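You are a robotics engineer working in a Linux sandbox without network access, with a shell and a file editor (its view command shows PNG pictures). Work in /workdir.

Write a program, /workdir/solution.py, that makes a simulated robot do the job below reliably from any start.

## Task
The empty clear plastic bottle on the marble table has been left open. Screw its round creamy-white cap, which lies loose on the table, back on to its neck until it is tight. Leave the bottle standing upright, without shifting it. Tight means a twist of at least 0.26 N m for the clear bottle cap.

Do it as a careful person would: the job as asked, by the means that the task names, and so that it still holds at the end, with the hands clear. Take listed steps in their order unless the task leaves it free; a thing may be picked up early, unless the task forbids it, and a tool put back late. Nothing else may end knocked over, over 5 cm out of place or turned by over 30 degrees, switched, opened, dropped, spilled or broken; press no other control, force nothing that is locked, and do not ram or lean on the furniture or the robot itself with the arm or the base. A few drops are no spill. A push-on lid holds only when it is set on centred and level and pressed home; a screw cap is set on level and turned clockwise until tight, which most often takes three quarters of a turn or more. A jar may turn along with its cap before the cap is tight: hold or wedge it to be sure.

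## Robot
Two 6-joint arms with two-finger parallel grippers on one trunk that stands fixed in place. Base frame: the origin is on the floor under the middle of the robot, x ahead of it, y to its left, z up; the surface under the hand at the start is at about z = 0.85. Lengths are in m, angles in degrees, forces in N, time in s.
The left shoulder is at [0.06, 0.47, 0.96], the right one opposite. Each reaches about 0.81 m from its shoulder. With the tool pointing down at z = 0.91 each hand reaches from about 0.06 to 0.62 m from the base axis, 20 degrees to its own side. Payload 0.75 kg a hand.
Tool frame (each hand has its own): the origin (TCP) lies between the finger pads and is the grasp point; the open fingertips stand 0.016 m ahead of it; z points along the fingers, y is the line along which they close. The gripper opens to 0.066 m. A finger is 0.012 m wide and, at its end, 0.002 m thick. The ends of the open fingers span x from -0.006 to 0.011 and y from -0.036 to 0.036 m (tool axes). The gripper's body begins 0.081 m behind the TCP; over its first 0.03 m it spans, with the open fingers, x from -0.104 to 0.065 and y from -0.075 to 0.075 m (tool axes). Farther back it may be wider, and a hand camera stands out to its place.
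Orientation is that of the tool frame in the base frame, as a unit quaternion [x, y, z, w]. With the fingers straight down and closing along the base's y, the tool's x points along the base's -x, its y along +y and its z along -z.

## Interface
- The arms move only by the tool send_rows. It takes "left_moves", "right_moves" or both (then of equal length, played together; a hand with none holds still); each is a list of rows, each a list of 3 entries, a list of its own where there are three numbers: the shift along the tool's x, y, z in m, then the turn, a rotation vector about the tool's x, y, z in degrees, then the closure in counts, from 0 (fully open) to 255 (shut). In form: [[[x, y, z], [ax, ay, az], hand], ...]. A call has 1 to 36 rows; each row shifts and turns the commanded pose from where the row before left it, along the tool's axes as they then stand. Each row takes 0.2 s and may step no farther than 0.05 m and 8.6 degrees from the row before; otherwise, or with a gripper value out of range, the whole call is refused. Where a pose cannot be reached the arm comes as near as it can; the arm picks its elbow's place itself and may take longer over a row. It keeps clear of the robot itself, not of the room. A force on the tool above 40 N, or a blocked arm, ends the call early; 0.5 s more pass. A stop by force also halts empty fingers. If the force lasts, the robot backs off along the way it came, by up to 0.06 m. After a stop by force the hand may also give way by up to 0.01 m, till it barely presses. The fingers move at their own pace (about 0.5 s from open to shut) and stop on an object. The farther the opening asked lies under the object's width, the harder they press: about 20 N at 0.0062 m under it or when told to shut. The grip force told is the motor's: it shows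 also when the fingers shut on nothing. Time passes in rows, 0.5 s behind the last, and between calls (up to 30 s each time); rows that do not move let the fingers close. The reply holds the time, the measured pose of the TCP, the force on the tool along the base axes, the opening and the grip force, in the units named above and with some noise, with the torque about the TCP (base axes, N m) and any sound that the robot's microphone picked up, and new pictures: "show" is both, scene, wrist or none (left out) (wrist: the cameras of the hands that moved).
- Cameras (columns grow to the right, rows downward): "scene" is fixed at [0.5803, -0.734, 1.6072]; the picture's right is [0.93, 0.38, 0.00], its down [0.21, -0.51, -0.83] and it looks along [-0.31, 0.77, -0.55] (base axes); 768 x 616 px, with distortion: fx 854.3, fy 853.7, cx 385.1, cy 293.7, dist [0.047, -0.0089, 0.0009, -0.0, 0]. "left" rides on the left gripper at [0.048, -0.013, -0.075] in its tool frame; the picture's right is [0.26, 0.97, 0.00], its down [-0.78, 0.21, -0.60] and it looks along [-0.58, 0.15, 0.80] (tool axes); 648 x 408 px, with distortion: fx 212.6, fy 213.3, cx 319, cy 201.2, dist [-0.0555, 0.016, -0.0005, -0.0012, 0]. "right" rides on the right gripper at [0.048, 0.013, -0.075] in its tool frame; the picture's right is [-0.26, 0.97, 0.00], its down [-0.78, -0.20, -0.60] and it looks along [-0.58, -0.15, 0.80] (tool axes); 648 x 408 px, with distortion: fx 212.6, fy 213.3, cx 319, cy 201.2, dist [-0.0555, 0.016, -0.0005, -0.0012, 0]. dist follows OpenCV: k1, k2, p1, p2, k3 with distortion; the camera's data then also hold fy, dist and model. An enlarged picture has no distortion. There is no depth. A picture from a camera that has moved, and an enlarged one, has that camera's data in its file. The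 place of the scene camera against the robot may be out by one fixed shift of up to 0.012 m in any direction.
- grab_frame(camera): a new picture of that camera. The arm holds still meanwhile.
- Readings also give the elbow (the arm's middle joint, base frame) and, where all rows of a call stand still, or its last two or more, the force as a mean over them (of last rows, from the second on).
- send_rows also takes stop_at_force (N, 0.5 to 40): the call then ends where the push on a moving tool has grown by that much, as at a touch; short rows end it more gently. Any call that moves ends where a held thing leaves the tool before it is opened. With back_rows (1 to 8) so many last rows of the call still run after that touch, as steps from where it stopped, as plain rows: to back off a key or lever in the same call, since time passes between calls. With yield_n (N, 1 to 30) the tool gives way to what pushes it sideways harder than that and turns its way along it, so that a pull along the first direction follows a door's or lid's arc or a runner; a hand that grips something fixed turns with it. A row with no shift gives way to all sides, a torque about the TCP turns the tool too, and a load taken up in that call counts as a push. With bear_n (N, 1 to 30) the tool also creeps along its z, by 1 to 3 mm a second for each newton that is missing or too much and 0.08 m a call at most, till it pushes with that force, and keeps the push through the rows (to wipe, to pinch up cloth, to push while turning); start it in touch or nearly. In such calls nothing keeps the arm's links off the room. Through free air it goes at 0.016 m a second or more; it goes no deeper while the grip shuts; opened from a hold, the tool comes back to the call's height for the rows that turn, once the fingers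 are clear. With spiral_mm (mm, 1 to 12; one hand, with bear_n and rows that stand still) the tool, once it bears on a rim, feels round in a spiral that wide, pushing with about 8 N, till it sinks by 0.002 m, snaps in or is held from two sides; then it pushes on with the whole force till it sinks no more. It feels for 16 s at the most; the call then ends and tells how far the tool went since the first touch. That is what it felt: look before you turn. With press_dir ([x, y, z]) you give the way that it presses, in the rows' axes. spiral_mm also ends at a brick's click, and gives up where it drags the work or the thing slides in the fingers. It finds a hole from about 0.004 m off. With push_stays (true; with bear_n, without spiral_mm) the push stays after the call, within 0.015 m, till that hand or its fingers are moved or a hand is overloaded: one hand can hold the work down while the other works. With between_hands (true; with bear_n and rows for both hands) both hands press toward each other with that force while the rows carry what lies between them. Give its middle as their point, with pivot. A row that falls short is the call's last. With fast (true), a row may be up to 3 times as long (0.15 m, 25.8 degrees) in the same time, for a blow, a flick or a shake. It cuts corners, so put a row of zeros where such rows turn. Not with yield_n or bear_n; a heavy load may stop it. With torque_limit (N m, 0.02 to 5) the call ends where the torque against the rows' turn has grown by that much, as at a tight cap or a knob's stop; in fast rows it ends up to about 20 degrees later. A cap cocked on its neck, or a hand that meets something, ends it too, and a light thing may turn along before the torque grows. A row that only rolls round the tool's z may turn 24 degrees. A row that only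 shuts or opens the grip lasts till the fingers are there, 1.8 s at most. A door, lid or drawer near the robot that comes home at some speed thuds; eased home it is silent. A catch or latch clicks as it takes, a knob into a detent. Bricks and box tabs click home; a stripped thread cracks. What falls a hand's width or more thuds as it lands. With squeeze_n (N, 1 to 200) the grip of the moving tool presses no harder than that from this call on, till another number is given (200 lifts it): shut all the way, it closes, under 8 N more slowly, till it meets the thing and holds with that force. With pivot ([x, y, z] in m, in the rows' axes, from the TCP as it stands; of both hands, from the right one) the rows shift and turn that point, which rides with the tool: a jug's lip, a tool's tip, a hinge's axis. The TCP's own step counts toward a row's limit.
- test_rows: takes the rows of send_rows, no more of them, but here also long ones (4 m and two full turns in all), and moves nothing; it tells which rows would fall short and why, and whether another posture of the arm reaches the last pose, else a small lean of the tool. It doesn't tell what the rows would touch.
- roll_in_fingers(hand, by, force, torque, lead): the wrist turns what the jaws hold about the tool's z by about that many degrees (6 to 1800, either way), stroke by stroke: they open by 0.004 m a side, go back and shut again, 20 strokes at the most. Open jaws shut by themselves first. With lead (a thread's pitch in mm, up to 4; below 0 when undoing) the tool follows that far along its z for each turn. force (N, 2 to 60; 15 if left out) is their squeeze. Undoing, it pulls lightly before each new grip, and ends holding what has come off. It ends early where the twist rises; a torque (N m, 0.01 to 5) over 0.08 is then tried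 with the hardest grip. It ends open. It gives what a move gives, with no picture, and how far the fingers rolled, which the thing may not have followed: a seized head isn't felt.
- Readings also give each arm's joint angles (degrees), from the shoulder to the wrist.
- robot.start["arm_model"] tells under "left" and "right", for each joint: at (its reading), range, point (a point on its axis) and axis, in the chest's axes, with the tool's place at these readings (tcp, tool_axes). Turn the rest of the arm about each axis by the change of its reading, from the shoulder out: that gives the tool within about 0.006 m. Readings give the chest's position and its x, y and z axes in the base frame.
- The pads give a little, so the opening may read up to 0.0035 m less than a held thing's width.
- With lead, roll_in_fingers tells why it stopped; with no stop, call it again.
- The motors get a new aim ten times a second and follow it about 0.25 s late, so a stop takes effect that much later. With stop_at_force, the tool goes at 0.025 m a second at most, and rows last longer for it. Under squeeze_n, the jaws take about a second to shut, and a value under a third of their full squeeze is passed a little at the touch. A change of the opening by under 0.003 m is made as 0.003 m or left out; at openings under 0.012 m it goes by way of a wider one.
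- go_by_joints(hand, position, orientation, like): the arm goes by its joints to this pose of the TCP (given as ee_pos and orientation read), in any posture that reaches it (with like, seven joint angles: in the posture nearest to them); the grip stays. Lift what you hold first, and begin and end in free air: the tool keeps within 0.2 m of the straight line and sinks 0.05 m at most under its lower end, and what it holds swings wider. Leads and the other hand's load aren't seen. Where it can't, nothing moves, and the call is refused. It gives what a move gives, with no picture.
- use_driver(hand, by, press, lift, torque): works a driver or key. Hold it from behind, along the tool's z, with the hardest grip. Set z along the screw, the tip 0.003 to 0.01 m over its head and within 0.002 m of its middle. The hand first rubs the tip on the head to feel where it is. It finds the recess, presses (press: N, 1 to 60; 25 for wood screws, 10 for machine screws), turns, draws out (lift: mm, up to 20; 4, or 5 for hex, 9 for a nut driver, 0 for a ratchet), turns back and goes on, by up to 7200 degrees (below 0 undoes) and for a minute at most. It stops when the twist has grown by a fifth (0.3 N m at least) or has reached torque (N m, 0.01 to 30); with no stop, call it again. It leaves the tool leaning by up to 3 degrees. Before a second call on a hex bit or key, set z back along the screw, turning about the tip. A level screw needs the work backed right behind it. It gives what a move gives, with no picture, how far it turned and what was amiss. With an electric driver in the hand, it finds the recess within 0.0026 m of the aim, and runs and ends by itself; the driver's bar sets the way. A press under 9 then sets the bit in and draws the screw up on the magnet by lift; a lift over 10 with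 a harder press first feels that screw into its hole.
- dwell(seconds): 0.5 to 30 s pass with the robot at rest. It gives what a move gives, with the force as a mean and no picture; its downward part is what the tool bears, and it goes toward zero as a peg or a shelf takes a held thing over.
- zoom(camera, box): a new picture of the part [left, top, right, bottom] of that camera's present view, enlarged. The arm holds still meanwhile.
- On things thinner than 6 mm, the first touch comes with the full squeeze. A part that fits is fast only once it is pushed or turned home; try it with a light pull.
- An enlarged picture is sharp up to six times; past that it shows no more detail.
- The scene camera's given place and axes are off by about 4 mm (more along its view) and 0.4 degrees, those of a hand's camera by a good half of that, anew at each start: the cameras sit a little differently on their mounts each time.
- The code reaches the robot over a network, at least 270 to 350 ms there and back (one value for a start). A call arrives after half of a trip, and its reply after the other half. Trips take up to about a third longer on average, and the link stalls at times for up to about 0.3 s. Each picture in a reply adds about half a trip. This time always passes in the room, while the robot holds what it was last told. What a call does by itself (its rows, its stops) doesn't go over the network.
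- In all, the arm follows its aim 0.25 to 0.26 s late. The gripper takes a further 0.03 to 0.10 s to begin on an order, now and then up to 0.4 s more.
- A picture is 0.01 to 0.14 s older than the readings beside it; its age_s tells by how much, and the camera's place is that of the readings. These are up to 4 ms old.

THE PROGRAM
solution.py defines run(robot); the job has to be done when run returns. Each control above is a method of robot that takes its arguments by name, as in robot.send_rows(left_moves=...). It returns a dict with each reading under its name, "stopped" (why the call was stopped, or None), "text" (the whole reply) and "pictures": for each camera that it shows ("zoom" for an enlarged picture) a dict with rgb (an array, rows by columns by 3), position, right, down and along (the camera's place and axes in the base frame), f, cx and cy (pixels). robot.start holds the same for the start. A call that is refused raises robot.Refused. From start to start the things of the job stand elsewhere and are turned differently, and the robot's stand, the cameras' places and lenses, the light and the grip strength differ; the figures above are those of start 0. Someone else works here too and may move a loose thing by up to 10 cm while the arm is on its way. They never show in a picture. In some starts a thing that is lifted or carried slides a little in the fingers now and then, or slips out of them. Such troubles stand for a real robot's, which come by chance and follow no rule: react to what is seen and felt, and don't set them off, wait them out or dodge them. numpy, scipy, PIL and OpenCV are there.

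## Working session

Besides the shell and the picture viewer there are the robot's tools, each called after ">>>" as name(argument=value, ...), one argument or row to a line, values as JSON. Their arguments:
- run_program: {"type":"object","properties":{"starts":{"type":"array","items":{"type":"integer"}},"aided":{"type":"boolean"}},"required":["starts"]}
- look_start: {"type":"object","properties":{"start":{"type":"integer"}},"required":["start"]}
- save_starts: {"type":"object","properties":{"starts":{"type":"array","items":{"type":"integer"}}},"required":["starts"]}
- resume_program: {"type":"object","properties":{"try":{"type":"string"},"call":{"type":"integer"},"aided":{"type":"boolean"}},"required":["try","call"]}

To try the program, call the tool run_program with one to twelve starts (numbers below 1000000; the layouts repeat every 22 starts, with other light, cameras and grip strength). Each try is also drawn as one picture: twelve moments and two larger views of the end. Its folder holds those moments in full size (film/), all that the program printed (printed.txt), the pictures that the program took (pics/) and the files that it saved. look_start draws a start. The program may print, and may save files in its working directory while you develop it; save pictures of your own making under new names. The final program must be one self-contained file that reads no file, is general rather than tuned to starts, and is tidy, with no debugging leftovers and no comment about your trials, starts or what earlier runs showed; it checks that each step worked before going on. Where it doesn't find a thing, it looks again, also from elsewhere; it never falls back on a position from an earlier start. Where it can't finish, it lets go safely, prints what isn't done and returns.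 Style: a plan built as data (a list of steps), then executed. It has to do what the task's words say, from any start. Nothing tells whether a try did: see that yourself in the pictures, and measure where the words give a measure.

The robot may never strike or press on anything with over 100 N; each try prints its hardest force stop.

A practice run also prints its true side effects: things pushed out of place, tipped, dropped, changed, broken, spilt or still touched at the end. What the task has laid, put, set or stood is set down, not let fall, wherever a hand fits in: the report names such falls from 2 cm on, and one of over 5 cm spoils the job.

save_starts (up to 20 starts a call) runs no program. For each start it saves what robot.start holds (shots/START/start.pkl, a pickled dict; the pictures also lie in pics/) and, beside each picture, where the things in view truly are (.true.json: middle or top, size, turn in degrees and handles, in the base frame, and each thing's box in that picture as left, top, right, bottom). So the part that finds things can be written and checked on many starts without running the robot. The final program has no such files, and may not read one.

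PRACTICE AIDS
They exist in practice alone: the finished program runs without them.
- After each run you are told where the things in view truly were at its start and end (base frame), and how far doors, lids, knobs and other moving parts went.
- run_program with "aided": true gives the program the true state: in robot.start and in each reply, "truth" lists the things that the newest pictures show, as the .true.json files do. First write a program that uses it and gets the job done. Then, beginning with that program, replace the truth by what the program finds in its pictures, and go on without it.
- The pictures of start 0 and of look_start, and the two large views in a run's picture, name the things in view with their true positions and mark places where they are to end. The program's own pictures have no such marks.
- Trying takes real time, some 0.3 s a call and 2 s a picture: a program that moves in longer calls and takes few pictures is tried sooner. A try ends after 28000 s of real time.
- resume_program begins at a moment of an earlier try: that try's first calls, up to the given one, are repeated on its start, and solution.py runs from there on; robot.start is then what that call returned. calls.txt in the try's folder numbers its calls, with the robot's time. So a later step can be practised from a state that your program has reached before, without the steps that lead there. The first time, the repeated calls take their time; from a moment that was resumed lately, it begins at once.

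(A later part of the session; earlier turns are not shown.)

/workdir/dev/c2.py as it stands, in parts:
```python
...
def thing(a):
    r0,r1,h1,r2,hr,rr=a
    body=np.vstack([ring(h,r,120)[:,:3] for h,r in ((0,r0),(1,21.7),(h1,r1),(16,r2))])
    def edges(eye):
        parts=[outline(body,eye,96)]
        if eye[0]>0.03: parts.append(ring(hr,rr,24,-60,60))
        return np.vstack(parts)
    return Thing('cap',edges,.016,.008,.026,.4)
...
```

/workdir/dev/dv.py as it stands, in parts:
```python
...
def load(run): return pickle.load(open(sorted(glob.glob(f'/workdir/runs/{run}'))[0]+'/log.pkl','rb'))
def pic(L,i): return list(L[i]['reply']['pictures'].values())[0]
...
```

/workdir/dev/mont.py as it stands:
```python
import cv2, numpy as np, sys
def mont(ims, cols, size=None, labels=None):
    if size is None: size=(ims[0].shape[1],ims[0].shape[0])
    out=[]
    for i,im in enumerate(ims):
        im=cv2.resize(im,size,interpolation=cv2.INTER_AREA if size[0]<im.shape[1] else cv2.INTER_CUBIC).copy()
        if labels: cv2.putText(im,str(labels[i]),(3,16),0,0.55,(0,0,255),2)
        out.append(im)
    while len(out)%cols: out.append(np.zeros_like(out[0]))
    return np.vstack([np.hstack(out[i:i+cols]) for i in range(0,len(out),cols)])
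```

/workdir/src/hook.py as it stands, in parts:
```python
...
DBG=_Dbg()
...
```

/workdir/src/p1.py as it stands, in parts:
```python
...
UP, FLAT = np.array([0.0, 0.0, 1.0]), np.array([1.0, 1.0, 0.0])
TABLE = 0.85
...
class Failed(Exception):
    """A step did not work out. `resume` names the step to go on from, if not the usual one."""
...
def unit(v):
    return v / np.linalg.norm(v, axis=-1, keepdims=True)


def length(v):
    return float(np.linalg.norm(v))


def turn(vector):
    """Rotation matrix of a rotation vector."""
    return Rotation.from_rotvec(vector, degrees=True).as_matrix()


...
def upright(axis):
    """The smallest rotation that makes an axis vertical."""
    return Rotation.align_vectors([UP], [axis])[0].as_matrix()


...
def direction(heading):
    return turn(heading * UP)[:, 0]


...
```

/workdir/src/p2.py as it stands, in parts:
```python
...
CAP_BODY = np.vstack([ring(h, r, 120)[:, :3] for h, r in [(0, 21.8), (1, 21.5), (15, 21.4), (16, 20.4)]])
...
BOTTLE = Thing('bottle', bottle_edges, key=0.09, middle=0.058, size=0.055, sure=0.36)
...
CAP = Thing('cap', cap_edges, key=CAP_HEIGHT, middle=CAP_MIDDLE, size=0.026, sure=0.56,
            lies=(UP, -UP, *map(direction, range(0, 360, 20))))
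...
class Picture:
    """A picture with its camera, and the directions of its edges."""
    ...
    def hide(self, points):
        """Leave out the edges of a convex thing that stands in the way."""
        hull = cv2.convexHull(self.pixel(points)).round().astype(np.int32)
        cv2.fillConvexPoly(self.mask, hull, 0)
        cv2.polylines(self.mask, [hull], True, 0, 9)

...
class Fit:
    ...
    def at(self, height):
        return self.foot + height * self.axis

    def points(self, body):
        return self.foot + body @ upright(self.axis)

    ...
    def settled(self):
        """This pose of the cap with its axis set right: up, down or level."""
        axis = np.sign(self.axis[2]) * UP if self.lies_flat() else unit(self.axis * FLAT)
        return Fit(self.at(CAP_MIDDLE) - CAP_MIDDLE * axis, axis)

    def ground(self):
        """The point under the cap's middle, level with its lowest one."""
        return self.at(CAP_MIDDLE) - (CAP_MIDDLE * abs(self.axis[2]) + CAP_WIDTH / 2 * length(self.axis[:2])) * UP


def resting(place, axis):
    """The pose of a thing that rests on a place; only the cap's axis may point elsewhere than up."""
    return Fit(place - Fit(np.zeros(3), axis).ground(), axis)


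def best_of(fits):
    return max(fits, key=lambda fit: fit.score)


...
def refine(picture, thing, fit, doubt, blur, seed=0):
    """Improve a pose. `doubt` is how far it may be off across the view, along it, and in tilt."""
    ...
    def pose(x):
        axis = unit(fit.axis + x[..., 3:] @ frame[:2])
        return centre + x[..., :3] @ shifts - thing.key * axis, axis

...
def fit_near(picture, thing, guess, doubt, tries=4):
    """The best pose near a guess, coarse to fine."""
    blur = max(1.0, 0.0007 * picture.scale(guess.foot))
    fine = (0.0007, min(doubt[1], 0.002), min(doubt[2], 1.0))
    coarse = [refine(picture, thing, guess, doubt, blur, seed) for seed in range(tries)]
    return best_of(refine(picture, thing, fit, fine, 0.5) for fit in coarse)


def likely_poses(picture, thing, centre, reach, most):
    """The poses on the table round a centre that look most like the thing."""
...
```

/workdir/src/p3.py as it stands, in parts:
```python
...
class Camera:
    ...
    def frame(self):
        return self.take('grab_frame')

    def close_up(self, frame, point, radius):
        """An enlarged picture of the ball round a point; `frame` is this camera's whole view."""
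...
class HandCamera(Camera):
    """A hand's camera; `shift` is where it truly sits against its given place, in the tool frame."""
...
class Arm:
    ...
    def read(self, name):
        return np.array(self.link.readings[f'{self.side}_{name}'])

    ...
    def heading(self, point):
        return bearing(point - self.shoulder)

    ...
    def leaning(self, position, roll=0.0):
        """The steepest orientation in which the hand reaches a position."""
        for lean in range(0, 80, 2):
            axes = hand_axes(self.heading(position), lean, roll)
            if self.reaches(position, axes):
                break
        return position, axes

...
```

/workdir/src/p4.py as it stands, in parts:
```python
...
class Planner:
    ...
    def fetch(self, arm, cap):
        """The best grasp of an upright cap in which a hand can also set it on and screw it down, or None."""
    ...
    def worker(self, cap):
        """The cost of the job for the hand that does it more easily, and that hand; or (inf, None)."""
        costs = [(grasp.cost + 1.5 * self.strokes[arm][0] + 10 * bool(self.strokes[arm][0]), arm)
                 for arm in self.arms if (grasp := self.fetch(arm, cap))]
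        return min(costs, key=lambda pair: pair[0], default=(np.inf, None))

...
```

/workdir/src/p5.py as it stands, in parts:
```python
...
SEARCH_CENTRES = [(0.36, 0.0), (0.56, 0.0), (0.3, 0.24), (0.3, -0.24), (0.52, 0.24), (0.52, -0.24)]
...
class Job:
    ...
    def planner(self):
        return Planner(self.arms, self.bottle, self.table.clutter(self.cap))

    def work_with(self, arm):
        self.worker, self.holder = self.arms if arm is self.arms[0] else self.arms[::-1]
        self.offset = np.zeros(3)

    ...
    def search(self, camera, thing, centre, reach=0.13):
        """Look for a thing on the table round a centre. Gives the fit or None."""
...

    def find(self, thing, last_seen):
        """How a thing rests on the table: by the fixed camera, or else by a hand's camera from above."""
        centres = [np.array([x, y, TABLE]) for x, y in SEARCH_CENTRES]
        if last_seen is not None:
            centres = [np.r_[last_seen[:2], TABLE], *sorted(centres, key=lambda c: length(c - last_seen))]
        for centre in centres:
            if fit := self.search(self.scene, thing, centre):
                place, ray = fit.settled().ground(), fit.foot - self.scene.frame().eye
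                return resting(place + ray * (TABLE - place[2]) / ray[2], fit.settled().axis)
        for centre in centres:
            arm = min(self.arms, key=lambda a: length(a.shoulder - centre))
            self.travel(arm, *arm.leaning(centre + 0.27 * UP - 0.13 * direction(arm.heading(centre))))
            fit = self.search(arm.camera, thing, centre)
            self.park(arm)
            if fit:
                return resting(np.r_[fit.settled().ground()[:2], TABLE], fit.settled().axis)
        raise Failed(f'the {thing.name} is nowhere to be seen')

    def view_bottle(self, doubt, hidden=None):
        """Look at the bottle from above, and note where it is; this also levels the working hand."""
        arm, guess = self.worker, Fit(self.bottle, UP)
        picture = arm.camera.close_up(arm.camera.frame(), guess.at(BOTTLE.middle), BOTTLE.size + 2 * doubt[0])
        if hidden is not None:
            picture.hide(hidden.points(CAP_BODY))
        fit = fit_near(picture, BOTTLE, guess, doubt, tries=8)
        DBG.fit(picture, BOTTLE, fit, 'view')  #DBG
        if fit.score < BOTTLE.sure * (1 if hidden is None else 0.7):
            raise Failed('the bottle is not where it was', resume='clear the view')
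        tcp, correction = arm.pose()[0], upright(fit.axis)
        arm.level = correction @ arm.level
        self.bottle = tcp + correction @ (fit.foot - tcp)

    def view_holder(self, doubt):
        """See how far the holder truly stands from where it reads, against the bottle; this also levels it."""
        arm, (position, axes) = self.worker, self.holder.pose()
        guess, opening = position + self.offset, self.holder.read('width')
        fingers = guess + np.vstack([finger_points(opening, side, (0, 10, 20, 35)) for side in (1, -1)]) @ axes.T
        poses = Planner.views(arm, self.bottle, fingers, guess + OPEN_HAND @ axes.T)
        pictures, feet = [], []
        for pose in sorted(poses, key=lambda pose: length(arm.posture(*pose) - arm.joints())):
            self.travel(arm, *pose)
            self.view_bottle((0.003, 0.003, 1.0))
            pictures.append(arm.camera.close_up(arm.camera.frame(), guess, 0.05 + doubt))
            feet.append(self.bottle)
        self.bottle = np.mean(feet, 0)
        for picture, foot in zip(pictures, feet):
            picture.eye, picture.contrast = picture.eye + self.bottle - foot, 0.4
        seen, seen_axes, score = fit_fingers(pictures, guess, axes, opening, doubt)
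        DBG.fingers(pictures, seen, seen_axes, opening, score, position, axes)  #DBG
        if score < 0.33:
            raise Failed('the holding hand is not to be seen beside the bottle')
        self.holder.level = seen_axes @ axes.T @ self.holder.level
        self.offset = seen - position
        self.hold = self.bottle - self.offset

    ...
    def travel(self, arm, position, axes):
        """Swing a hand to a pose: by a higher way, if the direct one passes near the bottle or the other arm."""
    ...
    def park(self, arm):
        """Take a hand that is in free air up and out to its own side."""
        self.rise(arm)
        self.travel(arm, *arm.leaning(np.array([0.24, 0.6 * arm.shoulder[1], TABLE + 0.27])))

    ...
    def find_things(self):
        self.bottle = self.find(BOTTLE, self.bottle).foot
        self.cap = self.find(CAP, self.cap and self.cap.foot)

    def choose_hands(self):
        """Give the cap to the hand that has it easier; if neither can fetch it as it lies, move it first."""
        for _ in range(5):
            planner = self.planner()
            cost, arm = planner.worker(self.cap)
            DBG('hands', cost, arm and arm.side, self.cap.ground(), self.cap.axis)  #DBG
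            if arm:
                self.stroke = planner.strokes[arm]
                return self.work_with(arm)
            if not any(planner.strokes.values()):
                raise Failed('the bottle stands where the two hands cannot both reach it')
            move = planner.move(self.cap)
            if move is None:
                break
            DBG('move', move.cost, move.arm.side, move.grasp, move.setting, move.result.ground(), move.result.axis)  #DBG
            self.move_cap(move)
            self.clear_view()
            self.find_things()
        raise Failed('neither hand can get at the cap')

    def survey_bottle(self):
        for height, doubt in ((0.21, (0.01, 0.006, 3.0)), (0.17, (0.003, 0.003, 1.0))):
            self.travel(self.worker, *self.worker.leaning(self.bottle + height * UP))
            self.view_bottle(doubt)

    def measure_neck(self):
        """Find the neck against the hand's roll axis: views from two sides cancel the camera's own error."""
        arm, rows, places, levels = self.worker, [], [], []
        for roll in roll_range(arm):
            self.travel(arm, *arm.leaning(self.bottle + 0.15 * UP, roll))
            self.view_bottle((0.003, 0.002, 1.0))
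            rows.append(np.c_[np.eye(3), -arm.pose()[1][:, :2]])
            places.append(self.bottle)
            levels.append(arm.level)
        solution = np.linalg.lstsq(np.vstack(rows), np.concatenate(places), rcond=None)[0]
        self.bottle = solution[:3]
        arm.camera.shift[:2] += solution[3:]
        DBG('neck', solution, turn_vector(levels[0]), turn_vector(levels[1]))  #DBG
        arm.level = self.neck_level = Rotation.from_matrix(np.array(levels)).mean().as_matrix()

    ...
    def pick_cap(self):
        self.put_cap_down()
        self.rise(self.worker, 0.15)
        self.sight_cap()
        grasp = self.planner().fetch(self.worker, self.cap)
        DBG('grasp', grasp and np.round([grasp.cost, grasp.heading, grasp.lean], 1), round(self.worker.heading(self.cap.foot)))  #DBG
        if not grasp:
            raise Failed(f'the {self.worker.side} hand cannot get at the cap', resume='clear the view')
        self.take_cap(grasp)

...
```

>>> run_program(
  starts=[15,20,8,18],
  aided=true,
)

```text
start 15: the program ran to its end; ended at 282 s after 189 calls; force stops 0; side effects: none; picture: runs/032_start15/film.png
truly, at the start (base frame, m): clear bottle middle [0.306, -0.032, 0.906], turned 92.0 degrees; clear bottle cap middle [0.47, 0.01, 0.858], turned -90.0 degrees; scale tare button middle [0.544, 0.065, 0.869], slid to -0.0 (shut 0.0, open 0.002); steel plate middle [0.583, -0.203, 0.864], turned -90.0 degrees; steel plate middle [0.583, -0.202, 0.86], turned -90.0 degrees; clean paper cup middle [0.55, 0.3, 0.892], turned -80.0 degrees; scale middle [0.63, 0.12, 0.859], turned -90.0 degrees; mint-stained paper cup middle [0.544, -0.366, 0.892], turned -90.0 degrees; short stirring stick middle [0.55, -0.369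, 0.896], turned -3.0 degrees; clean paper cup middle [0.54, 0.395, 0.892], turned -125.0 degrees
truly, at the end (base frame, m): clear bottle middle [0.31, -0.035, 0.906], turned 93.0 degrees; clear bottle cap middle [0.31, -0.035, 0.957], turned 0.0 degrees; clean paper cup middle [0.55, 0.3, 0.892], turned -80.0 degrees; clean paper cup middle [0.54, 0.395, 0.892], turned -125.0 degrees; short stirring stick middle [0.55, -0.369, 0.896], turned -3.0 degrees; mint-stained paper cup middle [0.544, -0.366, 0.892], turned -90.0 degrees; clean paper cup middle [0.55, 0.49, 0.892], turned -40.0 degrees; scale tare button middle [0.544, 0.065, 0.869], slid to -0.0 (shut 0.0, open 0.002)
truly, parts that move: scale tare button slides from 0 (shut) to 2 (open) mm: -0 at the start, -0 to -0 on the way, -0 at the end

start 20: the program ran to its end; ended at 298 s after 208 calls; force stops 0; side effects: none; picture: runs/032_start20/film.png
truly, at the start (base frame, m): clear bottle middle [0.395, 0.004, 0.906], turned 99.0 degrees; clear bottle cap middle [0.47, 0.11, 0.858], turned -90.0 degrees; scale tare button middle [0.544, 0.165, 0.869], slid to -0.0 (shut 0.0, open 0.002); steel plate middle [0.583, -0.103, 0.864], turned -90.0 degrees; steel plate middle [0.583, -0.102, 0.86], turned -90.0 degrees; clean paper cup middle [0.55, 0.4, 0.892], turned -80.0 degrees; scale middle [0.63, 0.22, 0.859], turned -90.0 degrees; short stirring stick middle [0.55, -0.269, 0.896], turned -3.0 degrees; mint-stained paper cup middle [0.544, -0.266, 0.892], turned -90.0 degrees; clean paper cup middle [0.54, 0.495, 0.892], turned -125.0 degrees; purple-stained paper cup middle [0.643, -0.233, 0.892], turned -90.0 degrees
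truly, at the end (base frame, m): clear bottle middle [0.368, 0.069, 0.906], turned 99.0 degrees; clear bottle cap middle [0.368, 0.069, 0.957], turned -28.0 degrees; short stirring stick middle [0.55, -0.269, 0.896], turned -3.0 degrees; mint-stained paper cup middle [0.544, -0.266, 0.892], turned -90.0 degrees; clean paper cup middle [0.55, 0.4, 0.892], turned -80.0 degrees; scale tare button middle [0.544, 0.165, 0.869], slid to -0.0 (shut 0.0, open 0.002); clean paper cup middle [0.54, 0.495, 0.892], turned -125.0 degrees
truly, parts that move: scale tare button slides from 0 (shut) to 2 (open) mm: -0 at the start, -0 to -0 on the way, -0 at the end
FAILED look the bottle over : the bottle is not where it was

start 8: the program ran to its end; ended at 247 s after 184 calls; force stops 0; side effects: none; picture: runs/032_start8/film.png
truly, at the start (base frame, m): clear bottle middle [0.251, -0.014, 0.906], turned -170.0 degrees; clear bottle cap middle [0.47, 0.01, 0.858], turned -90.0 degrees; scale tare button middle [0.544, 0.065, 0.869], slid to -0.0 (shut 0.0, open 0.002); clean paper cup middle [0.55, 0.3, 0.892], turned -80.0 degrees; steel plate middle [0.583, -0.203, 0.864], turned -90.0 degrees; steel plate middle [0.583, -0.202, 0.86], turned -90.0 degrees; scale middle [0.63, 0.12, 0.859], turned -90.0 degrees; mint-stained paper cup middle [0.545, -0.366, 0.892], turned -90.0 degrees
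truly, at the end (base frame, m): clear bottle middle [0.314, -0.074, 0.906], turned -170.0 degrees; clear bottle cap middle [0.314, -0.074, 0.957], turned 32.0 degrees; clean paper cup middle [0.55, 0.3, 0.892], turned -80.0 degrees; clean paper cup middle [0.54, 0.395, 0.892], turned -125.0 degrees; mint-stained paper cup middle [0.545, -0.366, 0.892], turned -90.0 degrees; clean paper cup middle [0.55, 0.49, 0.892], turned -40.0 degrees; scale tare button middle [0.544, 0.065, 0.869], slid to -0.0 (shut 0.0, open 0.002)
truly, parts that move: scale tare button slides from 0 (shut) to 2 (open) mm: -0 at the start, -0 to -0 on the way, -0 at the end
FAILED measure the neck : the bottle is not where it was

start 18: the program ran to its end; ended at 244 s after 174 calls; force stops 0; side effects: none; picture: runs/032_start18/film.png
truly, at the start (base frame, m): clear bottle middle [0.402, -0.084, 0.906], turned 37.0 degrees; clear bottle cap middle [0.47, 0.06, 0.858], turned -90.0 degrees; scale tare button middle [0.544, 0.115, 0.869], slid to -0.0 (shut 0.0, open 0.002); short stirring stick middle [0.55, -0.319, 0.896], turned -3.0 degrees; mint-stained paper cup middle [0.545, -0.316, 0.892], turned -90.0 degrees; steel plate middle [0.583, -0.153, 0.864], turned -90.0 degrees; steel plate middle [0.583, -0.152, 0.86], turned -90.0 degrees; scale middle [0.63, 0.17, 0.859], turned -90.0 degrees; purple-stained paper cup middle [0.643, -0.283, 0.892], turned -90.0 degrees; clean paper cup middle [0.55, 0.35, 0.892], turned -80.0 degrees; orange-stained paper cup middle [0.637, -0.356, 0.892], turned -90.0 degrees
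truly, at the end (base frame, m): clear bottle middle [0.404, -0.088, 0.906], turned 37.0 degrees; clear bottle cap middle [0.404, -0.088, 0.957], turned 15.0 degrees; clean paper cup middle [0.55, 0.35, 0.892], turned -80.0 degrees; clean paper cup middle [0.54, 0.445, 0.892], turned -125.0 degrees; scale tare button middle [0.544, 0.115, 0.869], slid to -0.0 (shut 0.0, open 0.002); short stirring stick middle [0.55, -0.319, 0.896], turned -3.0 degrees; mint-stained paper cup middle [0.545, -0.316, 0.892], turned -90.0 degrees
truly, parts that move: scale tare button slides from 0 (shut) to 2 (open) mm: -0 at the start, -0 to -0 on the way, -0 at the end
```

```bash
cd /workdir; python dev/sm.py 032; dev/lg 032_start15 | grep -v "settle\|T turned" | cut -c1-230
```

```text
032_start8 !! the bottle is not where it was| F0.55 F0.53 g18,18 w54 (0.6,3) v (0.6,-5) (0.2,-8) rel t0 p-22 lean0 sh5 turned 262 tw [0.28, 0.37, 0.44] true 262 z0.957 t0 sh4
032_start15 F0.5 F0.53 g18,18 w57 (0.1,4) v (0.7,-3) @ (0.4,-9) rel t0 p-22 lean0 sh4 turned 282 tw [0.31, 0.33, 0.44] true 281 z0.957 t0 sh5
032_start18 F0.58 F0.62 g31,30 w54 (2.0,4) (0.6,3) v (0.4,-7) (0.2,-7) rel t1 p-31 lean0 sh5 turned 262 tw [0.29, 0.36, 0.45] true 262 z0.957 t0 sh4
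032_start20 !! the bottle is not where it was| F0.43 F0.75 g1,0 w56 (2.0,4) (2.2,9) (0.8,2) v (0.4,-4) (0.7,-8) rel t1 p-3 lean0 sh6 turned 278 tw [0.23, 0.37, 0.38] true 276 z0.957 t0 sh5
runs/032_start15
[0] == clear the view 0.0
[0] travel left 0 [0.035 0.035 0.1 ]
[1] travel right 0 [0.1 0.1 0.1]
[2] KEEP k0
[2] == find the bottle and the cap 4.4
[4] search bottle scene [0.36 0. 0.85] [(0.26, 1), (0.25, 1), (0.23, 1), (0.19, 1), (0.15, 1), (0.15, 0)]
[5] fit bottle scene 0.34 [ 0.2978 -0.0524 0.8492] [-0.7 -0.7] [ -8.8 -21. -0.8]
[6] fit bottle scene 0.36 [ 0.2972 -0.0566 0.8526] [-0.2 -0.3] [ -9. -24.9 2.6]
[8] search bottle scene [0.56 0. 0.85] [(0.25, 0), (0.19, 1), (0.19, 1), (0.16, 0), (0.16, 0), (0.16, 0)]
[9] fit bottle scene 0.22 [ 0.4288 -0.1338 0.8538] [-1.1 -1.9] [ 121.7 -103.7 3.8]
[11] search bottle scene [0.3 0.24 0.85] [(0.16, 0), (0.15, 0), (0.15, 0), (0.15, 1), (0.15, 1), (0.15, 1)]
[13] search bottle scene [ 0.3 -0.24 0.85] [(0.25, 0), (0.24, 0), (0.17, 1), (0.13, 1), (0.13, 0), (0.12, 0)]
[14] fit bottle scene 0.23 [ 0.4265 -0.1413 0.8585] [-0.8 -0.9] [ 119.7 -110.2 8.5]
[15] fit bottle scene 0.23 [ 0.4295 -0.1317 0.8511] [-1.1 -0.9] [ 122.4 -100.5 1.1]
[17] search bottle scene [0.52 0.24 0.85] [(0.21, 0), (0.19, 1), (0.19, 1), (0.19, 0), (0.18, 1), (0.17, 0)]
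[19] search bottle scene [ 0.52 -0.24 0.85] [(0.25, 1), (0.21, 1), (0.19, 1), (0.19, 1), (0.19, 1), (0.17, 1)]
[20] fit bottle scene 0.22 [ 0.4306 -0.1299 0.8491] [-1.4 -0.6] [123.2 -98.5 -0.9]
[20] travel right 0 [0.1 0.1 0.1]
[23] search bottle right [0.36 0. 0.85] [(0.5, 1), (0.5, 1), (0.37, 2), (0.36, 8), (0.36, 8), (0.35, 3)]
[24] fit bottle right 0.7 [ 0.3059 -0.0362 0.8468] [0.7 0.4] [ 0.6 -3.8 -3.2]
[24] travel right 0 [0.1 0.1 0.1]
[27] search cap scene [0.36 0. 0.85] [(0.67, 0), (0.32, 90), (0.31, 90), (0.28, 91), (0.27, 90), (0.26, 91)]
[28] fit cap scene 0.73 [ 0.4599 -0.0112 0.8506] [ 1.3 -0.6] [ -9.9 -21.3 0.6]
[29] KEEP k1
[29] == choose the hands 24.0
[29] hands 12.0 right [ 0.4603 -0.0105 0.85 ] [0. 0. 1.]
[29] KEEP k2
[29] == look the bottle over 24.0
[29] travel right 0 [0.1 0.083 0.083]
[32] fit bottle view 0.75 [ 0.3072 -0.0353 0.8463] [0.5 0.4] [ 1.7 -2.9 -3.7]
[32] travel right 0 [0.08 0.043 0.043]
[35] fit bottle view 0.74 [ 0.3088 -0.0339 0.8467] [ 0.2 -0.2] [ 3. -2.1 -3.3]
[35] KEEP k3
[35] == measure the neck 32.0
[35] travel right 0 [0.038 0.025 0.025]
[38] fit bottle view 0.71 [ 0.3094 -0.0345 0.8461] [0.1 0. ] [ 3.5 -2.4 -3.9]
[38] travel right 0 [0.026 0.025 0.025]
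[41] fit bottle view 0.73 [ 0.3065 -0.035 0.8463] [-0.3 -0.1] [ 0.2 -3.1 -3.7]
[41] neck [ 0.3075 -0.0345 0.8462 0.0013 0.0016] [ 0.3117 -0.7858 0.0014] [ 0.1872 -0.4647 0.0014]
[41] KEEP k4
[41] == line up the holding hand 41.8
[41] travel left 0 [0.1 0.099 0.1 ]
[42] by joints [ 63.8438 -19.1951 153.4989 -0.0362 -42.2702 -0.0131] [ 63.6774 -19.2553 153.4631 -0.2838 -41.976 0.007 ] 47.1
[44] views [(1.49, array([0. , 0. , 0.17])), (1.49, array([0. , 0. , 0.17]))] 0.0831384387633061
[44] travel right 0 [0.023 0.023 0.043]
[47] fit bottle view 0.73 [ 0.3073 -0.0351 0.8462] [0.1 0.1] [ 1.4 -2.9 -3.8]
[49] travel right 0 [0.048 0.043 0.043]
[52] fit bottle view 0.75 [ 0.3085 -0.0344 0.8463] [-0.3 -0.1] [ 2.2 -2.4 -3.7]
[54] fingers 0.5 [0.6 5.5 5. ] [-0. -0.9 0.7]
[55] views [(1.49, array([0. , 0. , 0.17])), (1.49, array([0. , 0. , 0.17]))] 0.08869243512108353
[55] travel right 0 [0.041 0.041 0.043]
[58] fit bottle view 0.73 [ 0.3076 -0.0347 0.846 ] [-0. 0.1] [ 1.6 -2.6 -4. ]
[60] travel right 0 [0.045 0.041 0.044]
[63] fit bottle view 0.71 [ 0.3068 -0.0343 0.8467] [ 0.2 -0.1] [ 1.1 -2.4 -3.3]
[65] fingers 0.53 [1.6 5.8 4.5] [-0.6 2.6 -0. ]
[67] travel left 0 [0.1 0.076 0.1 ]
[68] by joints [ 45.2903 -18.5441 97.7002 1.2485 99.5557 -1.313 ] [ 45.3142 -18.5743 98.5711 1.2105 99.3112 -1.5534] 89.0
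[68] KEEP k5
[68] == pick up the cap 89.0
[68] travel right 0 [0.042 0.042 0.098]
[71] search cap right [ 0.4603 -0.0105 0.85 ] [(0.79, 2), (0.4, 84), (0.39, 86), (0.35, 84), (0.34, 3), (0.32, 8)]
[72] fit cap right 0.84 [0.4711 0.0092 0.8469] [ 2.2 -0.9] [ 1.4 -0.9 -3.1]
[72] grasp [18. 49.3 18. ] 49
[72] travel right 0 [0.098 0.098 0.1 ]
[76] fit cap right 0.8 [0.4721 0.0085 0.8466] [ 1.4 -1.6] [ 2.3 -1.7 -3.4]
[79] fit cap right 0.7 [0.4726 0.0084 0.8463] [ 0.9 -1.6] [ 2.7 -1.8 -3.7]
[81] T before pick tle[0.306, -0.032, 0.906] y92.0 t0 cap[0.47, 0.01, 0.858] y-90.0 t0
[82] T picked 0.0427 33.0 tle[0.306, -0.032, 0.906] y92.0 t0 cap[0.467, 0.012, 0.86] y-90.0 t2
[83] T lifted tle[0.306, -0.032, 0.906] y92.0 t0 cap[0.466, 0.007, 0.876] y-90.0 t3
[85] fit cap right 0.65 [0.4703 0.0058 0.8642] [-0.5 2.6] [ 3.2 -0.9 -4.8]
[85] carried [ 0.0056 -0.0007 0.0095] [-18.772 2.0248]
[85] KEEP k6
[85] == carry the cap to the bottle 108.8
[86] T up tle[0.306, -0.032, 0.906] y92.0 t0 cap[0.449, -0.016, 0.978] y-90.0 t3
[86] travel right 0 [0.087 0.032 0.033]
[87] T over tle[0.306, -0.032, 0.906] y92.0 t0 cap[0.31, -0.029, 1.007] y-79.0 t2
[89] fit cap right 0.76 [ 0.3129 -0.03 0.9947] [-1.5 1.5] [ 2.7 -0.8 -4.3]
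[89] carried [ 0.0063 -0.0006 0.0098] [-19.4991 1.8034]
[91] fit bottle view 0.57 [ 0.3076 -0.0334 0.8458] [ 0.2 -0.2] [ 1.8 -1.6 -4.2]
[91] KEEP k7
[91] == hold the bottle 114.4
[91] travel left 0 [0.1 0.09 0.1 ]
[92] by joints [ 63.7798 -19.3607 154.6645 -1.7296 -44.9391 1.8889] [ 63.7301 -18.5878 154.524 -1.5702 -44.3216 1.8719] 121.0
[97] fit cap right 0.73 [ 0.3109 -0.03 0.9959] [-0.7 0.9] [ 2.8 -0.9 -4.1]
[97] carried [ 0.0063 -0.0004 0.0092] [-19.4571 0.5499]
[99] fit bottle view 0.56 [ 0.3081 -0.0342 0.8459] [0. 0.1] [ 2.2 -2.1 -4.1]
[101] T before grip tle[0.306, -0.032, 0.906] y92.0 t0 cap[0.308, -0.029, 1.009] y-79.0 t2
[102] T light grip 0.057 tle[0.307, -0.031, 0.906] y92.0 t0 cap[0.308, -0.029, 1.009] y-79.0 t2
[104] T pressed 0.0506 [ 0.3017 -0.0343 0.9371] [-2. 5.1 8.6] tle[0.308, -0.032, 0.906] y92.0 t0 cap[0.308, -0.029, 1.01] y-79.0 t2
[104] KEEP k8
[104] == set the cap on the neck 138.0
[106] fit cap right 0.7 [ 0.3108 -0.0301 0.9974] [-1.3 1.1] [ 2.6 -1. -4.6]
[106] carried [ 0.0063 -0.0004 0.0093] [-19.6461 1.2367]
[108] fit bottle view 0.52 [ 0.3106 -0.0338 0.8458] [-0.1 -0. ] [ 2.5 -1.8 -4.2]
[112] fit cap right 0.71 [ 0.3108 -0.0344 0.9618] [-1.1 0.2] [ 2.7 -1.3 -4.2]
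[112] carried [ 0.0063 -0.0004 0.0091] [-19.6771 0.9944]
[114] fit bottle neck 0.5 [ 0.3105 -0.0343 0.8461] [ 0.1 -0. ] [ 1.6 -2.4 -3.9]
[114] T miss [0.1 0. 3.7] piv -20 tle[0.309, -0.032, 0.906] y92.0 t0 cap[0.308, -0.033, 0.974] y-79.0 t2
[115] down
[117] fit cap right 0.72 [ 0.3102 -0.0357 0.9551] [-1.5 0.5] [ 3. -1.7 -3.9]
[117] carried [ 0.0067 -0.0003 0.0101] [-19.7361 1.5963]
[119] fit bottle neck 0.48 [ 0.3107 -0.0348 0.8457] [-0.1 -0.2] [ 2.7 -2.1 -4.3]
[119] T miss [-0.6 -0.4 -2.6] piv -20 tle[0.308, -0.033, 0.906] y92.0 t0 cap[0.307, -0.034, 0.967] y-79.0 t2
[119] spiral
[120] # send_rows None ['the right tool went since the first touch: [-0.0007, -0.0011, -0.0008]']
[122] fit cap right 0.73 [ 0.3098 -0.036 0.9477] [1.3 0.1] [ 3. -1. -4.3]
[122] carried [ 0.0057 -0.0007 0.0093] [-21.6353 -0.9384]
[124] fit bottle neck 0.4 [ 0.3094 -0.0367 0.8451] [0.2 0.2] [ 2.6 -1.6 -4.9]
[124] T miss [ 0.2 0.4 -9.3] piv -22 tle[0.307, -0.035, 0.906] y93.0 t0 cap[0.307, -0.035, 0.96] y-79.0 t0
[124] T released tle[0.307, -0.035, 0.906] y93.0 t0 cap[0.307, -0.035, 0.96] y-79.0 t0
[124] KEEP k9
[124] == screw the cap tight 171.1
[126] stroke 0 55.4380007763061 -104.5619992236939
[129] fit cap right 0.74 [ 0.3101 -0.0368 0.9475] [-0.2 -2.5] [ 2.1 -2.1 -4.5]
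[137] T before regrip tle[0.308, -0.035, 0.906] y93.0 t0 cap[0.308, -0.035, 0.96] y-79.0 t0
[150] fit cap right 0.74 [ 0.3127 -0.0361 0.9457] [-0.3 -2.7] [ 2.6 -2.5 -5.3]
[155] T before regrip tle[0.31, -0.034, 0.906] y93.0 t0 cap[0.31, -0.034, 0.959] y121.0 t0
[174] KEEP k10
[174] == let go 254.0
[176] T worker up tle[0.31, -0.034, 0.906] y93.0 t0 cap[0.31, -0.034, 0.957] y0.0 t0
[177] T unload [ 0.3036 -0.0365 0.938 ] [ 1.3 -1.2 4.8] tle[0.31, -0.035, 0.906] y93.0 t0 cap[0.31, -0.035, 0.957] y0.0 t0
[178] T unload [ 0.3037 -0.0366 0.9381] [ 2.8 -4.3 2. ] tle[0.31, -0.035, 0.906] y93.0 t0 cap[0.31, -0.035, 0.957] y0.0 t0
[179] T holder open [ 0.3033 -0.0354 0.932 ] [ 0.3 -1.6 4.3] tle[0.31, -0.035, 0.906] y93.0 t0 cap[0.31, -0.035, 0.957] y0.0 t0
[181] T holder up [ 0.3024 -0.0364 0.9494] [-0.3 -3. -1.6] tle[0.31, -0.035, 0.906] y93.0 t0 cap[0.31, -0.035, 0.957] y0.0 t0
[183] T holder out tle[0.31, -0.035, 0.906] y93.0 t0 cap[0.31, -0.035, 0.957] y0.0 t0
[183] KEEP k11
[183] == check the result 269.4
[185] fit cap right 0.71 [ 0.3119 -0.0374 0.9454] [-0.6 0.9] [ 1.8 -2.3 -3.6]
[185] KEEP k12
[185] == withdraw the hands 269.4
[186] travel right 0 [0.078 0.078 0.1 ]
[188] travel left 0 [0.1 0.1 0.1]
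[189] by joints [ 45.2903 -18.5441 97.7002 1.2485 99.5557 -1.313 ] [ 45.387 -17.3154 98.6616 1.1682 99.0874 -1.3983] 281.7
[189] T end tle[0.31, -0.035, 0.906] y93.0 t0 cap[0.31, -0.035, 0.957] y0.0 t0
[189] KEEP k13
```

```bash
cd /workdir; python - <<'EOF'
s=open('src/p5.py').read()
old=s[s.index("    def find(self, thing"):s.index("    def view_bottle(self")]
new='''    def find(self, thing, last):
        """How a thing rests on the table: by the fixed camera, or else by a hand's camera from above."""
        centres = [np.array([x, y, TABLE]) for x, y in SEARCH_CENTRES]
        if last is not None:
            centres = [np.r_[last[:2], TABLE], *sorted(centres, key=lambda c: length(c - last))]
        for centre in centres:
            if fit := self.search(self.scene, thing, centre):
                place, ray = fit.settled().ground(), fit.foot - self.scene.frame().eye
                place = place + ray * (TABLE - place[2]) / ray[2]
                unmoved = last is not None and length(place - last) < 0.03  # a hand's close look was more exact
                return resting(last if unmoved else place, fit.settled().axis)
        for centre in centres:
            arm = min(self.arms, key=lambda a: length(a.shoulder - centre))
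            self.travel(arm, *arm.leaning(centre + 0.27 * UP - 0.13 * direction(arm.heading(centre))))
            fit = self.search(arm.camera, thing, centre)
            self.park(arm)
            if fit:
                return resting(np.r_[fit.settled().ground()[:2], TABLE], fit.settled().axis)
        raise Failed(f'the {thing.name} is nowhere to be seen')

'''
s=s.replace(old,new)
s=s.replace("self.cap = self.find(CAP, self.cap and self.cap.foot)","self.cap = self.find(CAP, self.cap and self.cap.ground())")
old=s[s.index("    def survey_bottle(self"):s.index("    def measure_neck(self")]
new='''    def survey_bottle(self):
        arm = self.worker
        self.travel(arm, *arm.leaning(self.bottle + 0.21 * UP))
        if fit := self.search(arm.camera, BOTTLE, self.bottle, reach=0.045):
            self.level_by(fit)
        else:
            self.view_bottle((0.01, 0.006, 3.0))
        self.travel(arm, *arm.leaning(self.bottle + 0.17 * UP))
        self.view_bottle((0.003, 0.003, 1.0))

'''
s=s.replace(old,new)
old=s[s.index("    def view_bottle(self"):s.index("    def view_holder(self")]
new='''    def level_by(self, bottle):
        """Level the working hand by a fit of the upright bottle, and note where that is."""
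        tcp, correction = self.worker.pose()[0], upright(bottle.axis)
        self.worker.level = correction @ self.worker.level
        self.bottle = tcp + correction @ (bottle.foot - tcp)

    def view_bottle(self, doubt, hidden=None):
        """Look at the bottle from above, past the carried cap if that is `hidden`."""
        camera, guess = self.worker.camera, Fit(self.bottle, UP)
        picture = camera.close_up(camera.frame(), guess.at(BOTTLE.middle), BOTTLE.size + 2 * doubt[0])
        if hidden is not None:
            picture.hide(hidden.points(CAP_BODY))
        fit = fit_near(picture, BOTTLE, guess, doubt, tries=8)
        DBG.fit(picture, BOTTLE, fit, 'view')  #DBG
        if fit.score < BOTTLE.sure * (1 if hidden is None else 0.7):
            raise Failed('the bottle is not where it was', resume='clear the view')
        self.level_by(fit)

'''
s=s.replace(old,new)
s=s.replace('''            if arm:
                self.stroke = planner.strokes[arm]
                return self.work_with(arm)''','''            if arm:
                return self.work_with(arm)''')
s=s.replace('''        grasp = self.planner().fetch(self.worker, self.cap)
''','''        planner = self.planner()
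        grasp, self.stroke = planner.fetch(self.worker, self.cap), planner.strokes[self.worker]
''')
open('src/p5.py','w').write(s)
EOF
grep -h "fit bottle view" runs/032*/log.txt | awk '{print $5}' | sort | uniq -c | head -8; dev/lg 032_start20 | grep -B3 -A22 FAILED | cut -c1-200;  dev/lg 032_start8 | grep -B6 -A2 FAILED | cut -c1-200
```

```text
      1 0.07
      1 0.09
      1 0.3
      1 0.34
      1 0.36
      1 0.47
      1 0.49
      1 0.51
[13] fit bottle view 0.47 [0.3948 0.0082 0.8512] [-0.3 -0.5] [-0.4 3.8 1.2]
[13] travel left 0 [0.073 0.042 0.042]
[16] fit bottle view 0.07 [ 0.3966 -0.0041 0.8492] [4.1 0.8] [ 37.6 -71.3 -1. ]
[16] FAILED the bottle is not where it was
[16] T tle[0.363, 0.068, 0.906] y99.0 t0 cap[0.47, 0.11, 0.858] y-90.0 t0
[16] == clear the view 16.8
[17] travel left 0 [0.065 0.065 0.1 ]
[18] travel right 0 [0.1 0.1 0.1]
[19] KEEP k0
[19] == find the bottle and the cap 24.5
[21] search bottle scene [0.3939 0.0065 0.85 ] [(0.39, 1), (0.38, 1), (0.37, 0), (0.25, 1), (0.18, 1), (0.17, 0)]
[22] fit bottle scene 0.46 [0.3706 0.0588 0.8545] [ 0.1 -0.3] [ 7.7 -9.5 4.5]
[25] search cap scene [0.4784 0.1071 0.85 ] [(0.65, 0), (0.33, 90), (0.33, 90), (0.32, 90), (0.25, 90), (0.25, 90)]
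[26] fit cap scene 0.74 [0.4789 0.1102 0.8476] [-0.6 -0.6] [ 8.9 0.1 -2.4]
[27] KEEP k1
[27] == choose the hands 24.5
[27] hands 5.5 left [0.4784 0.1072 0.85 ] [0. 0. 1.]
[27] KEEP k2
[27] == look the bottle over 24.5
[27] travel left 0 [0.1 0.083 0.083]
[30] fit bottle view 0.71 [0.3558 0.0664 0.8515] [1.7 0.9] [-5.5 -0.7 1.5]
[30] travel left 0 [0.073 0.043 0.043]
[33] fit bottle view 0.6 [0.36 0.0666 0.8512] [0.2 0.3] [-2.7 -1.1 1.2]
[33] KEEP k3
[33] == measure the neck 35.8
[33] travel left 0 [0.036 0.025 0.025]
[13] travel left 0 [0.072 0.043 0.043]
[16] fit bottle view 0.64 [ 0.2469 -0.015 0.8546] [-0. -0.] [-4.1 -1. 4.6]
[16] KEEP k3
[16] == measure the neck 14.7
[16] travel left 0 [0.043 0.025 0.025]
[19] fit bottle view 0.09 [0.2607 0.0059 0.8647] [-2. -3.3] [-52.3 73.7 14.6]
[19] FAILED the bottle is not where it was
[19] T tle[0.311, -0.071, 0.906] y-169.0 t0 cap[0.47, 0.01, 0.858] y-90.0 t0
[19] == clear the view 21.4
```

```bash
cd /workdir; cat > dev/an21.py <<'EOF'
from dv import *
for f in 'p1 p2 p3'.split(): exec(open(f'src/{f}.py').read())
rng=np.random.default_rng(0); out=[]
for d in sorted(glob.glob('runs/02[2689]*')+glob.glob('runs/032*')):
    try: L=pickle.load(open(d+'/log.pkl','rb')); F=pickle.load(open(d+'/fits.pkl','rb'))
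    except Exception: continue
    for i,name,px,g in F:
        if name.startswith('bottle') and L[i]['kw'].get('camera')!='scene':
            if float(name.split()[1])<.36: break
            data=dict(pic(L,i)); data['rgb']=cv2.imdecode(data['jpg'],1); o=[]
            for k in range(3):
                Rr=turn(np.r_[5*unit(rng.normal(size=2)),0])@upright(g['axis']); eye=g['eye']
                P=Picture(data,eye,g['axes']@Rr.T); foot=eye+Rr@(g['foot']-eye); c=foot+np.r_[.025*unit(rng.normal(size=2)),rng.normal()*.006]
                fits=[refine(P,BOTTLE,p,HandCamera.doubt,1.0) for p in likely_poses(P,BOTTLE,c,.045,12)]
                b=best_of(fits); f=fit_near(P,BOTTLE,b,HandCamera.doubt,6); f2=fit_near(P,BOTTLE,Fit(c,UP),(.01,.006,3.),8)
                o.append((round(b.score,2),round(f.score,2),round(f2.score,2))); out.append((f.score/float(name.split()[1]),f2.score/float(name.split()[1])))
            print(d[5:],name,o); break
print((np.array(out)>.85).mean(0))
EOF
python dev/an21.py
```

```text
022_start1 bottle 0.66 [(0.61, 0.68, 0.61), (0.57, 0.68, 0.68), (0.62, 0.68, 0.68)]
022_start2 bottle 0.66 [(0.63, 0.71, 0.71), (0.59, 0.71, 0.43), (0.62, 0.71, 0.71)]
022_start20 bottle 0.42 [(0.43, 0.48, 0.48), (0.43, 0.48, 0.48), (0.43, 0.48, 0.48)]
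022_start3 bottle 0.70 [(0.68, 0.76, 0.76), (0.69, 0.76, 0.76), (0.69, 0.76, 0.76)]
022_start4 bottle 0.60 [(0.57, 0.63, 0.63), (0.54, 0.63, 0.63), (0.55, 0.63, 0.63)]
022_start5 bottle 0.58 [(0.58, 0.62, 0.62), (0.58, 0.62, 0.62), (0.58, 0.62, 0.63)]
026_start16 bottle 0.74 [(0.67, 0.73, 0.73), (0.67, 0.73, 0.73), (0.62, 0.73, 0.73)]
026_start18 bottle 0.60 [(0.54, 0.6, 0.35), (0.54, 0.6, 0.6), (0.54, 0.6, 0.6)]
026_start2 bottle 0.73 [(0.63, 0.72, 0.72), (0.63, 0.72, 0.72), (0.58, 0.72, 0.72)]
026_start3 bottle 0.76 [(0.68, 0.75, 0.75), (0.67, 0.75, 0.75), (0.68, 0.75, 0.75)]
026_start4 bottle 0.64 [(0.55, 0.63, 0.4), (0.54, 0.63, 0.51), (0.55, 0.63, 0.63)]
026_start5 bottle 0.63 [(0.58, 0.63, 0.41), (0.58, 0.63, 0.63), (0.58, 0.63, 0.63)]
028_start18 bottle 0.60 [(0.53, 0.6, 0.6), (0.53, 0.6, 0.6), (0.53, 0.6, 0.6)]
028_start4 bottle 0.64 [(0.57, 0.64, 0.63), (0.57, 0.64, 0.63), (0.56, 0.64, 0.37)]
028_start6 bottle 0.67 [(0.58, 0.67, 0.43), (0.57, 0.67, 0.67), (0.6, 0.67, 0.67)]
028_start7 bottle 0.62 [(0.55, 0.62, 0.62), (0.56, 0.62, 0.62), (0.55, 0.62, 0.62)]
028_start8 bottle 0.66 [(0.6, 0.66, 0.65), (0.61, 0.66, 0.66), (0.6, 0.66, 0.66)]
028_start9 bottle 0.77 [(0.69, 0.76, 0.76), (0.69, 0.76, 0.76), (0.69, 0.76, 0.76)]
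029_start0 bottle 0.61 [(0.55, 0.6, 0.61), (0.56, 0.6, 0.6), (0.52, 0.6, 0.61)]
029_start10 bottle 0.67 [(0.6, 0.65, 0.66), (0.59, 0.65, 0.66), (0.54, 0.65, 0.66)]
029_start11 bottle 0.60 [(0.52, 0.6, 0.6), (0.53, 0.6, 0.6), (0.54, 0.6, 0.6)]
029_start12 bottle 0.68 [(0.61, 0.68, 0.68), (0.61, 0.68, 0.68), (0.59, 0.68, 0.42)]
029_start13 bottle 0.51 [(0.47, 0.51, 0.51), (0.45, 0.51, 0.39), (0.47, 0.51, 0.51)]
029_start14 bottle 0.72 [(0.63, 0.71, 0.71), (0.64, 0.71, 0.49), (0.64, 0.71, 0.71)]
029_start15 bottle 0.74 [(0.66, 0.73, 0.73), (0.66, 0.73, 0.42), (0.66, 0.73, 0.73)]
029_start17 bottle 0.67 [(0.59, 0.66, 0.66), (0.6, 0.66, 0.66), (0.6, 0.66, 0.66)]
029_start19 bottle 0.76 [(0.68, 0.75, 0.75), (0.68, 0.75, 0.44), (0.68, 0.75, 0.64)]
029_start20 bottle 0.47 [(0.41, 0.46, 0.36), (0.41, 0.46, 0.35), (0.42, 0.46, 0.43)]
029_start21 bottle 0.69 [(0.62, 0.68, 0.68), (0.61, 0.68, 0.68), (0.62, 0.68, 0.68)]
029_start8 bottle 0.66 [(0.6, 0.65, 0.65), (0.59, 0.65, 0.65), (0.6, 0.65, 0.64)]
032_start15 bottle 0.70 [(0.62, 0.68, 0.68), (0.62, 0.68, 0.68), (0.62, 0.68, 0.68)]
032_start18 bottle 0.60 [(0.53, 0.59, 0.59), (0.53, 0.59, 0.59), (0.53, 0.59, 0.59)]
032_start20 bottle 0.47 [(0.41, 0.47, 0.46), (0.42, 0.47, 0.47), (0.41, 0.47, 0.17)]
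032_start8 bottle 0.66 [(0.61, 0.65, 0.65), (0.6, 0.65, 0.66), (0.61, 0.65, 0.5)]
[1.     0.8333]
```

```bash
cd /workdir; cat > dev/an22.py <<'EOF'
import glob,re,sys,numpy as np
rows=[]
for d in sorted(sum([glob.glob(f'runs/{p}*') for p in sys.argv[1:]],[])):
    try: T=open(d+'/log.txt').read().split('\n')
    except Exception: continue
    prev=None; step=''
    for l in T:
        if ' == ' in l:
            step=' '.join(l.split()[2:-1])
            if 'find' in step: prev=None
        m=re.search(r'fit (\w+) (\w+) (\S+) \[(.*?)\] \[(.*?)\]',l)
        if m:
            p=np.array(m[4].split(),float); ax=np.array(m[5].split(),float); dd=0
            if m[2]=='view':
                dd=0 if prev is None else np.linalg.norm(p-prev)*1000; prev=p
            rows.append((step,m[1],m[2] if m[2] not in('left','right') else 'hand',float(m[3]),round(dd,1),round(np.linalg.norm(ax),1),d[5:]))
for k in dict.fromkeys(r[:3] for r in rows):
    R=[r for r in rows if r[:3]==k]
    print(k,len(R),'low',[(r[3],r[6]) for r in sorted(R,key=lambda r:r[3])[:4]],'far',sorted(float(r[4]) for r in R)[-4:],'tilt',sorted(float(r[5]) for r in R)[-3:])
EOF
python dev/an22.py 028 029 032 | sed "s/_start/:/g; s/'//g"
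```

```text
(find the bottle and the cap, bottle, scene) 48 low [(0.18, 029:21), (0.2, 029:21), (0.2, 029:21), (0.22, 032:15)] far [0.0, 0.0, 0.0, 0.0] tilt [1.5, 2.1, 2.2]
(find the bottle and the cap, cap, scene) 38 low [(0.32, 029:14), (0.7, 029:20), (0.71, 029:21), (0.71, 029:21)] far [0.0, 0.0, 0.0, 0.0] tilt [1.7, 1.9, 1.9]
(look the bottle over, bottle, view) 66 low [(0.07, 032:20), (0.08, 028:18), (0.08, 029:15), (0.08, 029:21)] far [17.3, 25.2, 30.0, 33.9] tilt [5.7, 7.1, 7.1]
(measure the neck, bottle, view) 50 low [(0.07, 029:20), (0.09, 032:8), (0.48, 028:7), (0.52, 029:11)] far [9.0, 9.1, 9.6, 27.0] tilt [1.1, 1.8, 3.9]
(line up the holding hand, bottle, view) 88 low [(0.43, 028:7), (0.44, 028:7), (0.45, 028:7), (0.47, 028:7)] far [4.9, 6.3, 6.9, 11.4] tilt [0.8, 0.8, 1.0]
(find the cap, cap, hand) 18 low [(0.34, 029:20), (0.34, 029:20), (0.57, 029:20), (0.76, 028:7)] far [0.0, 0.0, 0.0, 0.0] tilt [3.8, 20.4, 24.5]
(pick up the cap, cap, hand) 64 low [(0.57, 028:7), (0.57, 028:9), (0.59, 029:11), (0.6, 029:19)] far [0.0, 0.0, 0.0, 0.0] tilt [3.6, 4.1, 5.0]
(carry the cap to the bottle, cap, hand) 20 low [(0.57, 028:18), (0.6, 028:6), (0.62, 029:10), (0.62, 029:20)] far [0.0, 0.0, 0.0, 0.0] tilt [2.9, 3.3, 4.2]
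(carry the cap to the bottle, bottle, view) 20 low [(0.11, 029:20), (0.34, 028:9), (0.36, 032:18), (0.37, 029:14)] far [1.5, 4.4, 4.6, 5.8] tilt [0.9, 1.1, 1.8]
(hold the bottle, cap, hand) 19 low [(0.58, 028:18), (0.59, 028:6), (0.6, 029:20), (0.64, 029:10)] far [0.0, 0.0, 0.0, 0.0] tilt [2.8, 3.9, 4.8]
(hold the bottle, bottle, view) 19 low [(0.33, 028:9), (0.34, 032:18), (0.37, 029:20), (0.38, 028:6)] far [2.8, 2.9, 3.9, 5.2] tilt [0.3, 0.4, 0.5]
(set the cap on the neck, cap, hand) 87 low [(0.6, 028:6), (0.61, 029:20), (0.62, 032:18), (0.63, 032:20)] far [0.0, 0.0, 0.0, 0.0] tilt [3.8, 4.2, 4.9]
(set the cap on the neck, bottle, view) 19 low [(0.3, 032:18), (0.35, 028:9), (0.35, 029:13), (0.37, 028:7)] far [4.1, 4.7, 5.7, 5.7] tilt [1.2, 1.3, 1.8]
(set the cap on the neck, bottle, neck) 68 low [(0.22, 029:0), (0.23, 029:11), (0.24, 032:20), (0.25, 028:4)] far [0.0, 0.0, 0.0, 0.0] tilt [1.6, 1.8, 1.8]
(screw the cap tight, cap, hand) 38 low [(0.6, 032:20), (0.63, 032:20), (0.64, 032:18), (0.65, 029:13)] far [0.0, 0.0, 0.0, 0.0] tilt [2.7, 2.7, 2.7]
(check the result, cap, hand) 19 low [(0.57, 032:20), (0.61, 028:7), (0.63, 029:17), (0.64, 029:20)] far [0.0, 0.0, 0.0, 0.0] tilt [2.0, 2.2, 2.2]
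(find the bottle and the cap, cap, hand) 4 low [(0.29, 029:14), (0.29, 029:14), (0.82, 029:14), (0.84, 029:14)] far [0.0, 0.0, 0.0, 0.0] tilt [5.4, 6.2, 9.5]
(find the cap, cap, scene) 1 low [(0.73, 029:20)] far [0.0] tilt [0.8]
(find the bottle and the cap, bottle, hand) 1 low [(0.7, 032:15)] far [0.0] tilt [0.8]
```

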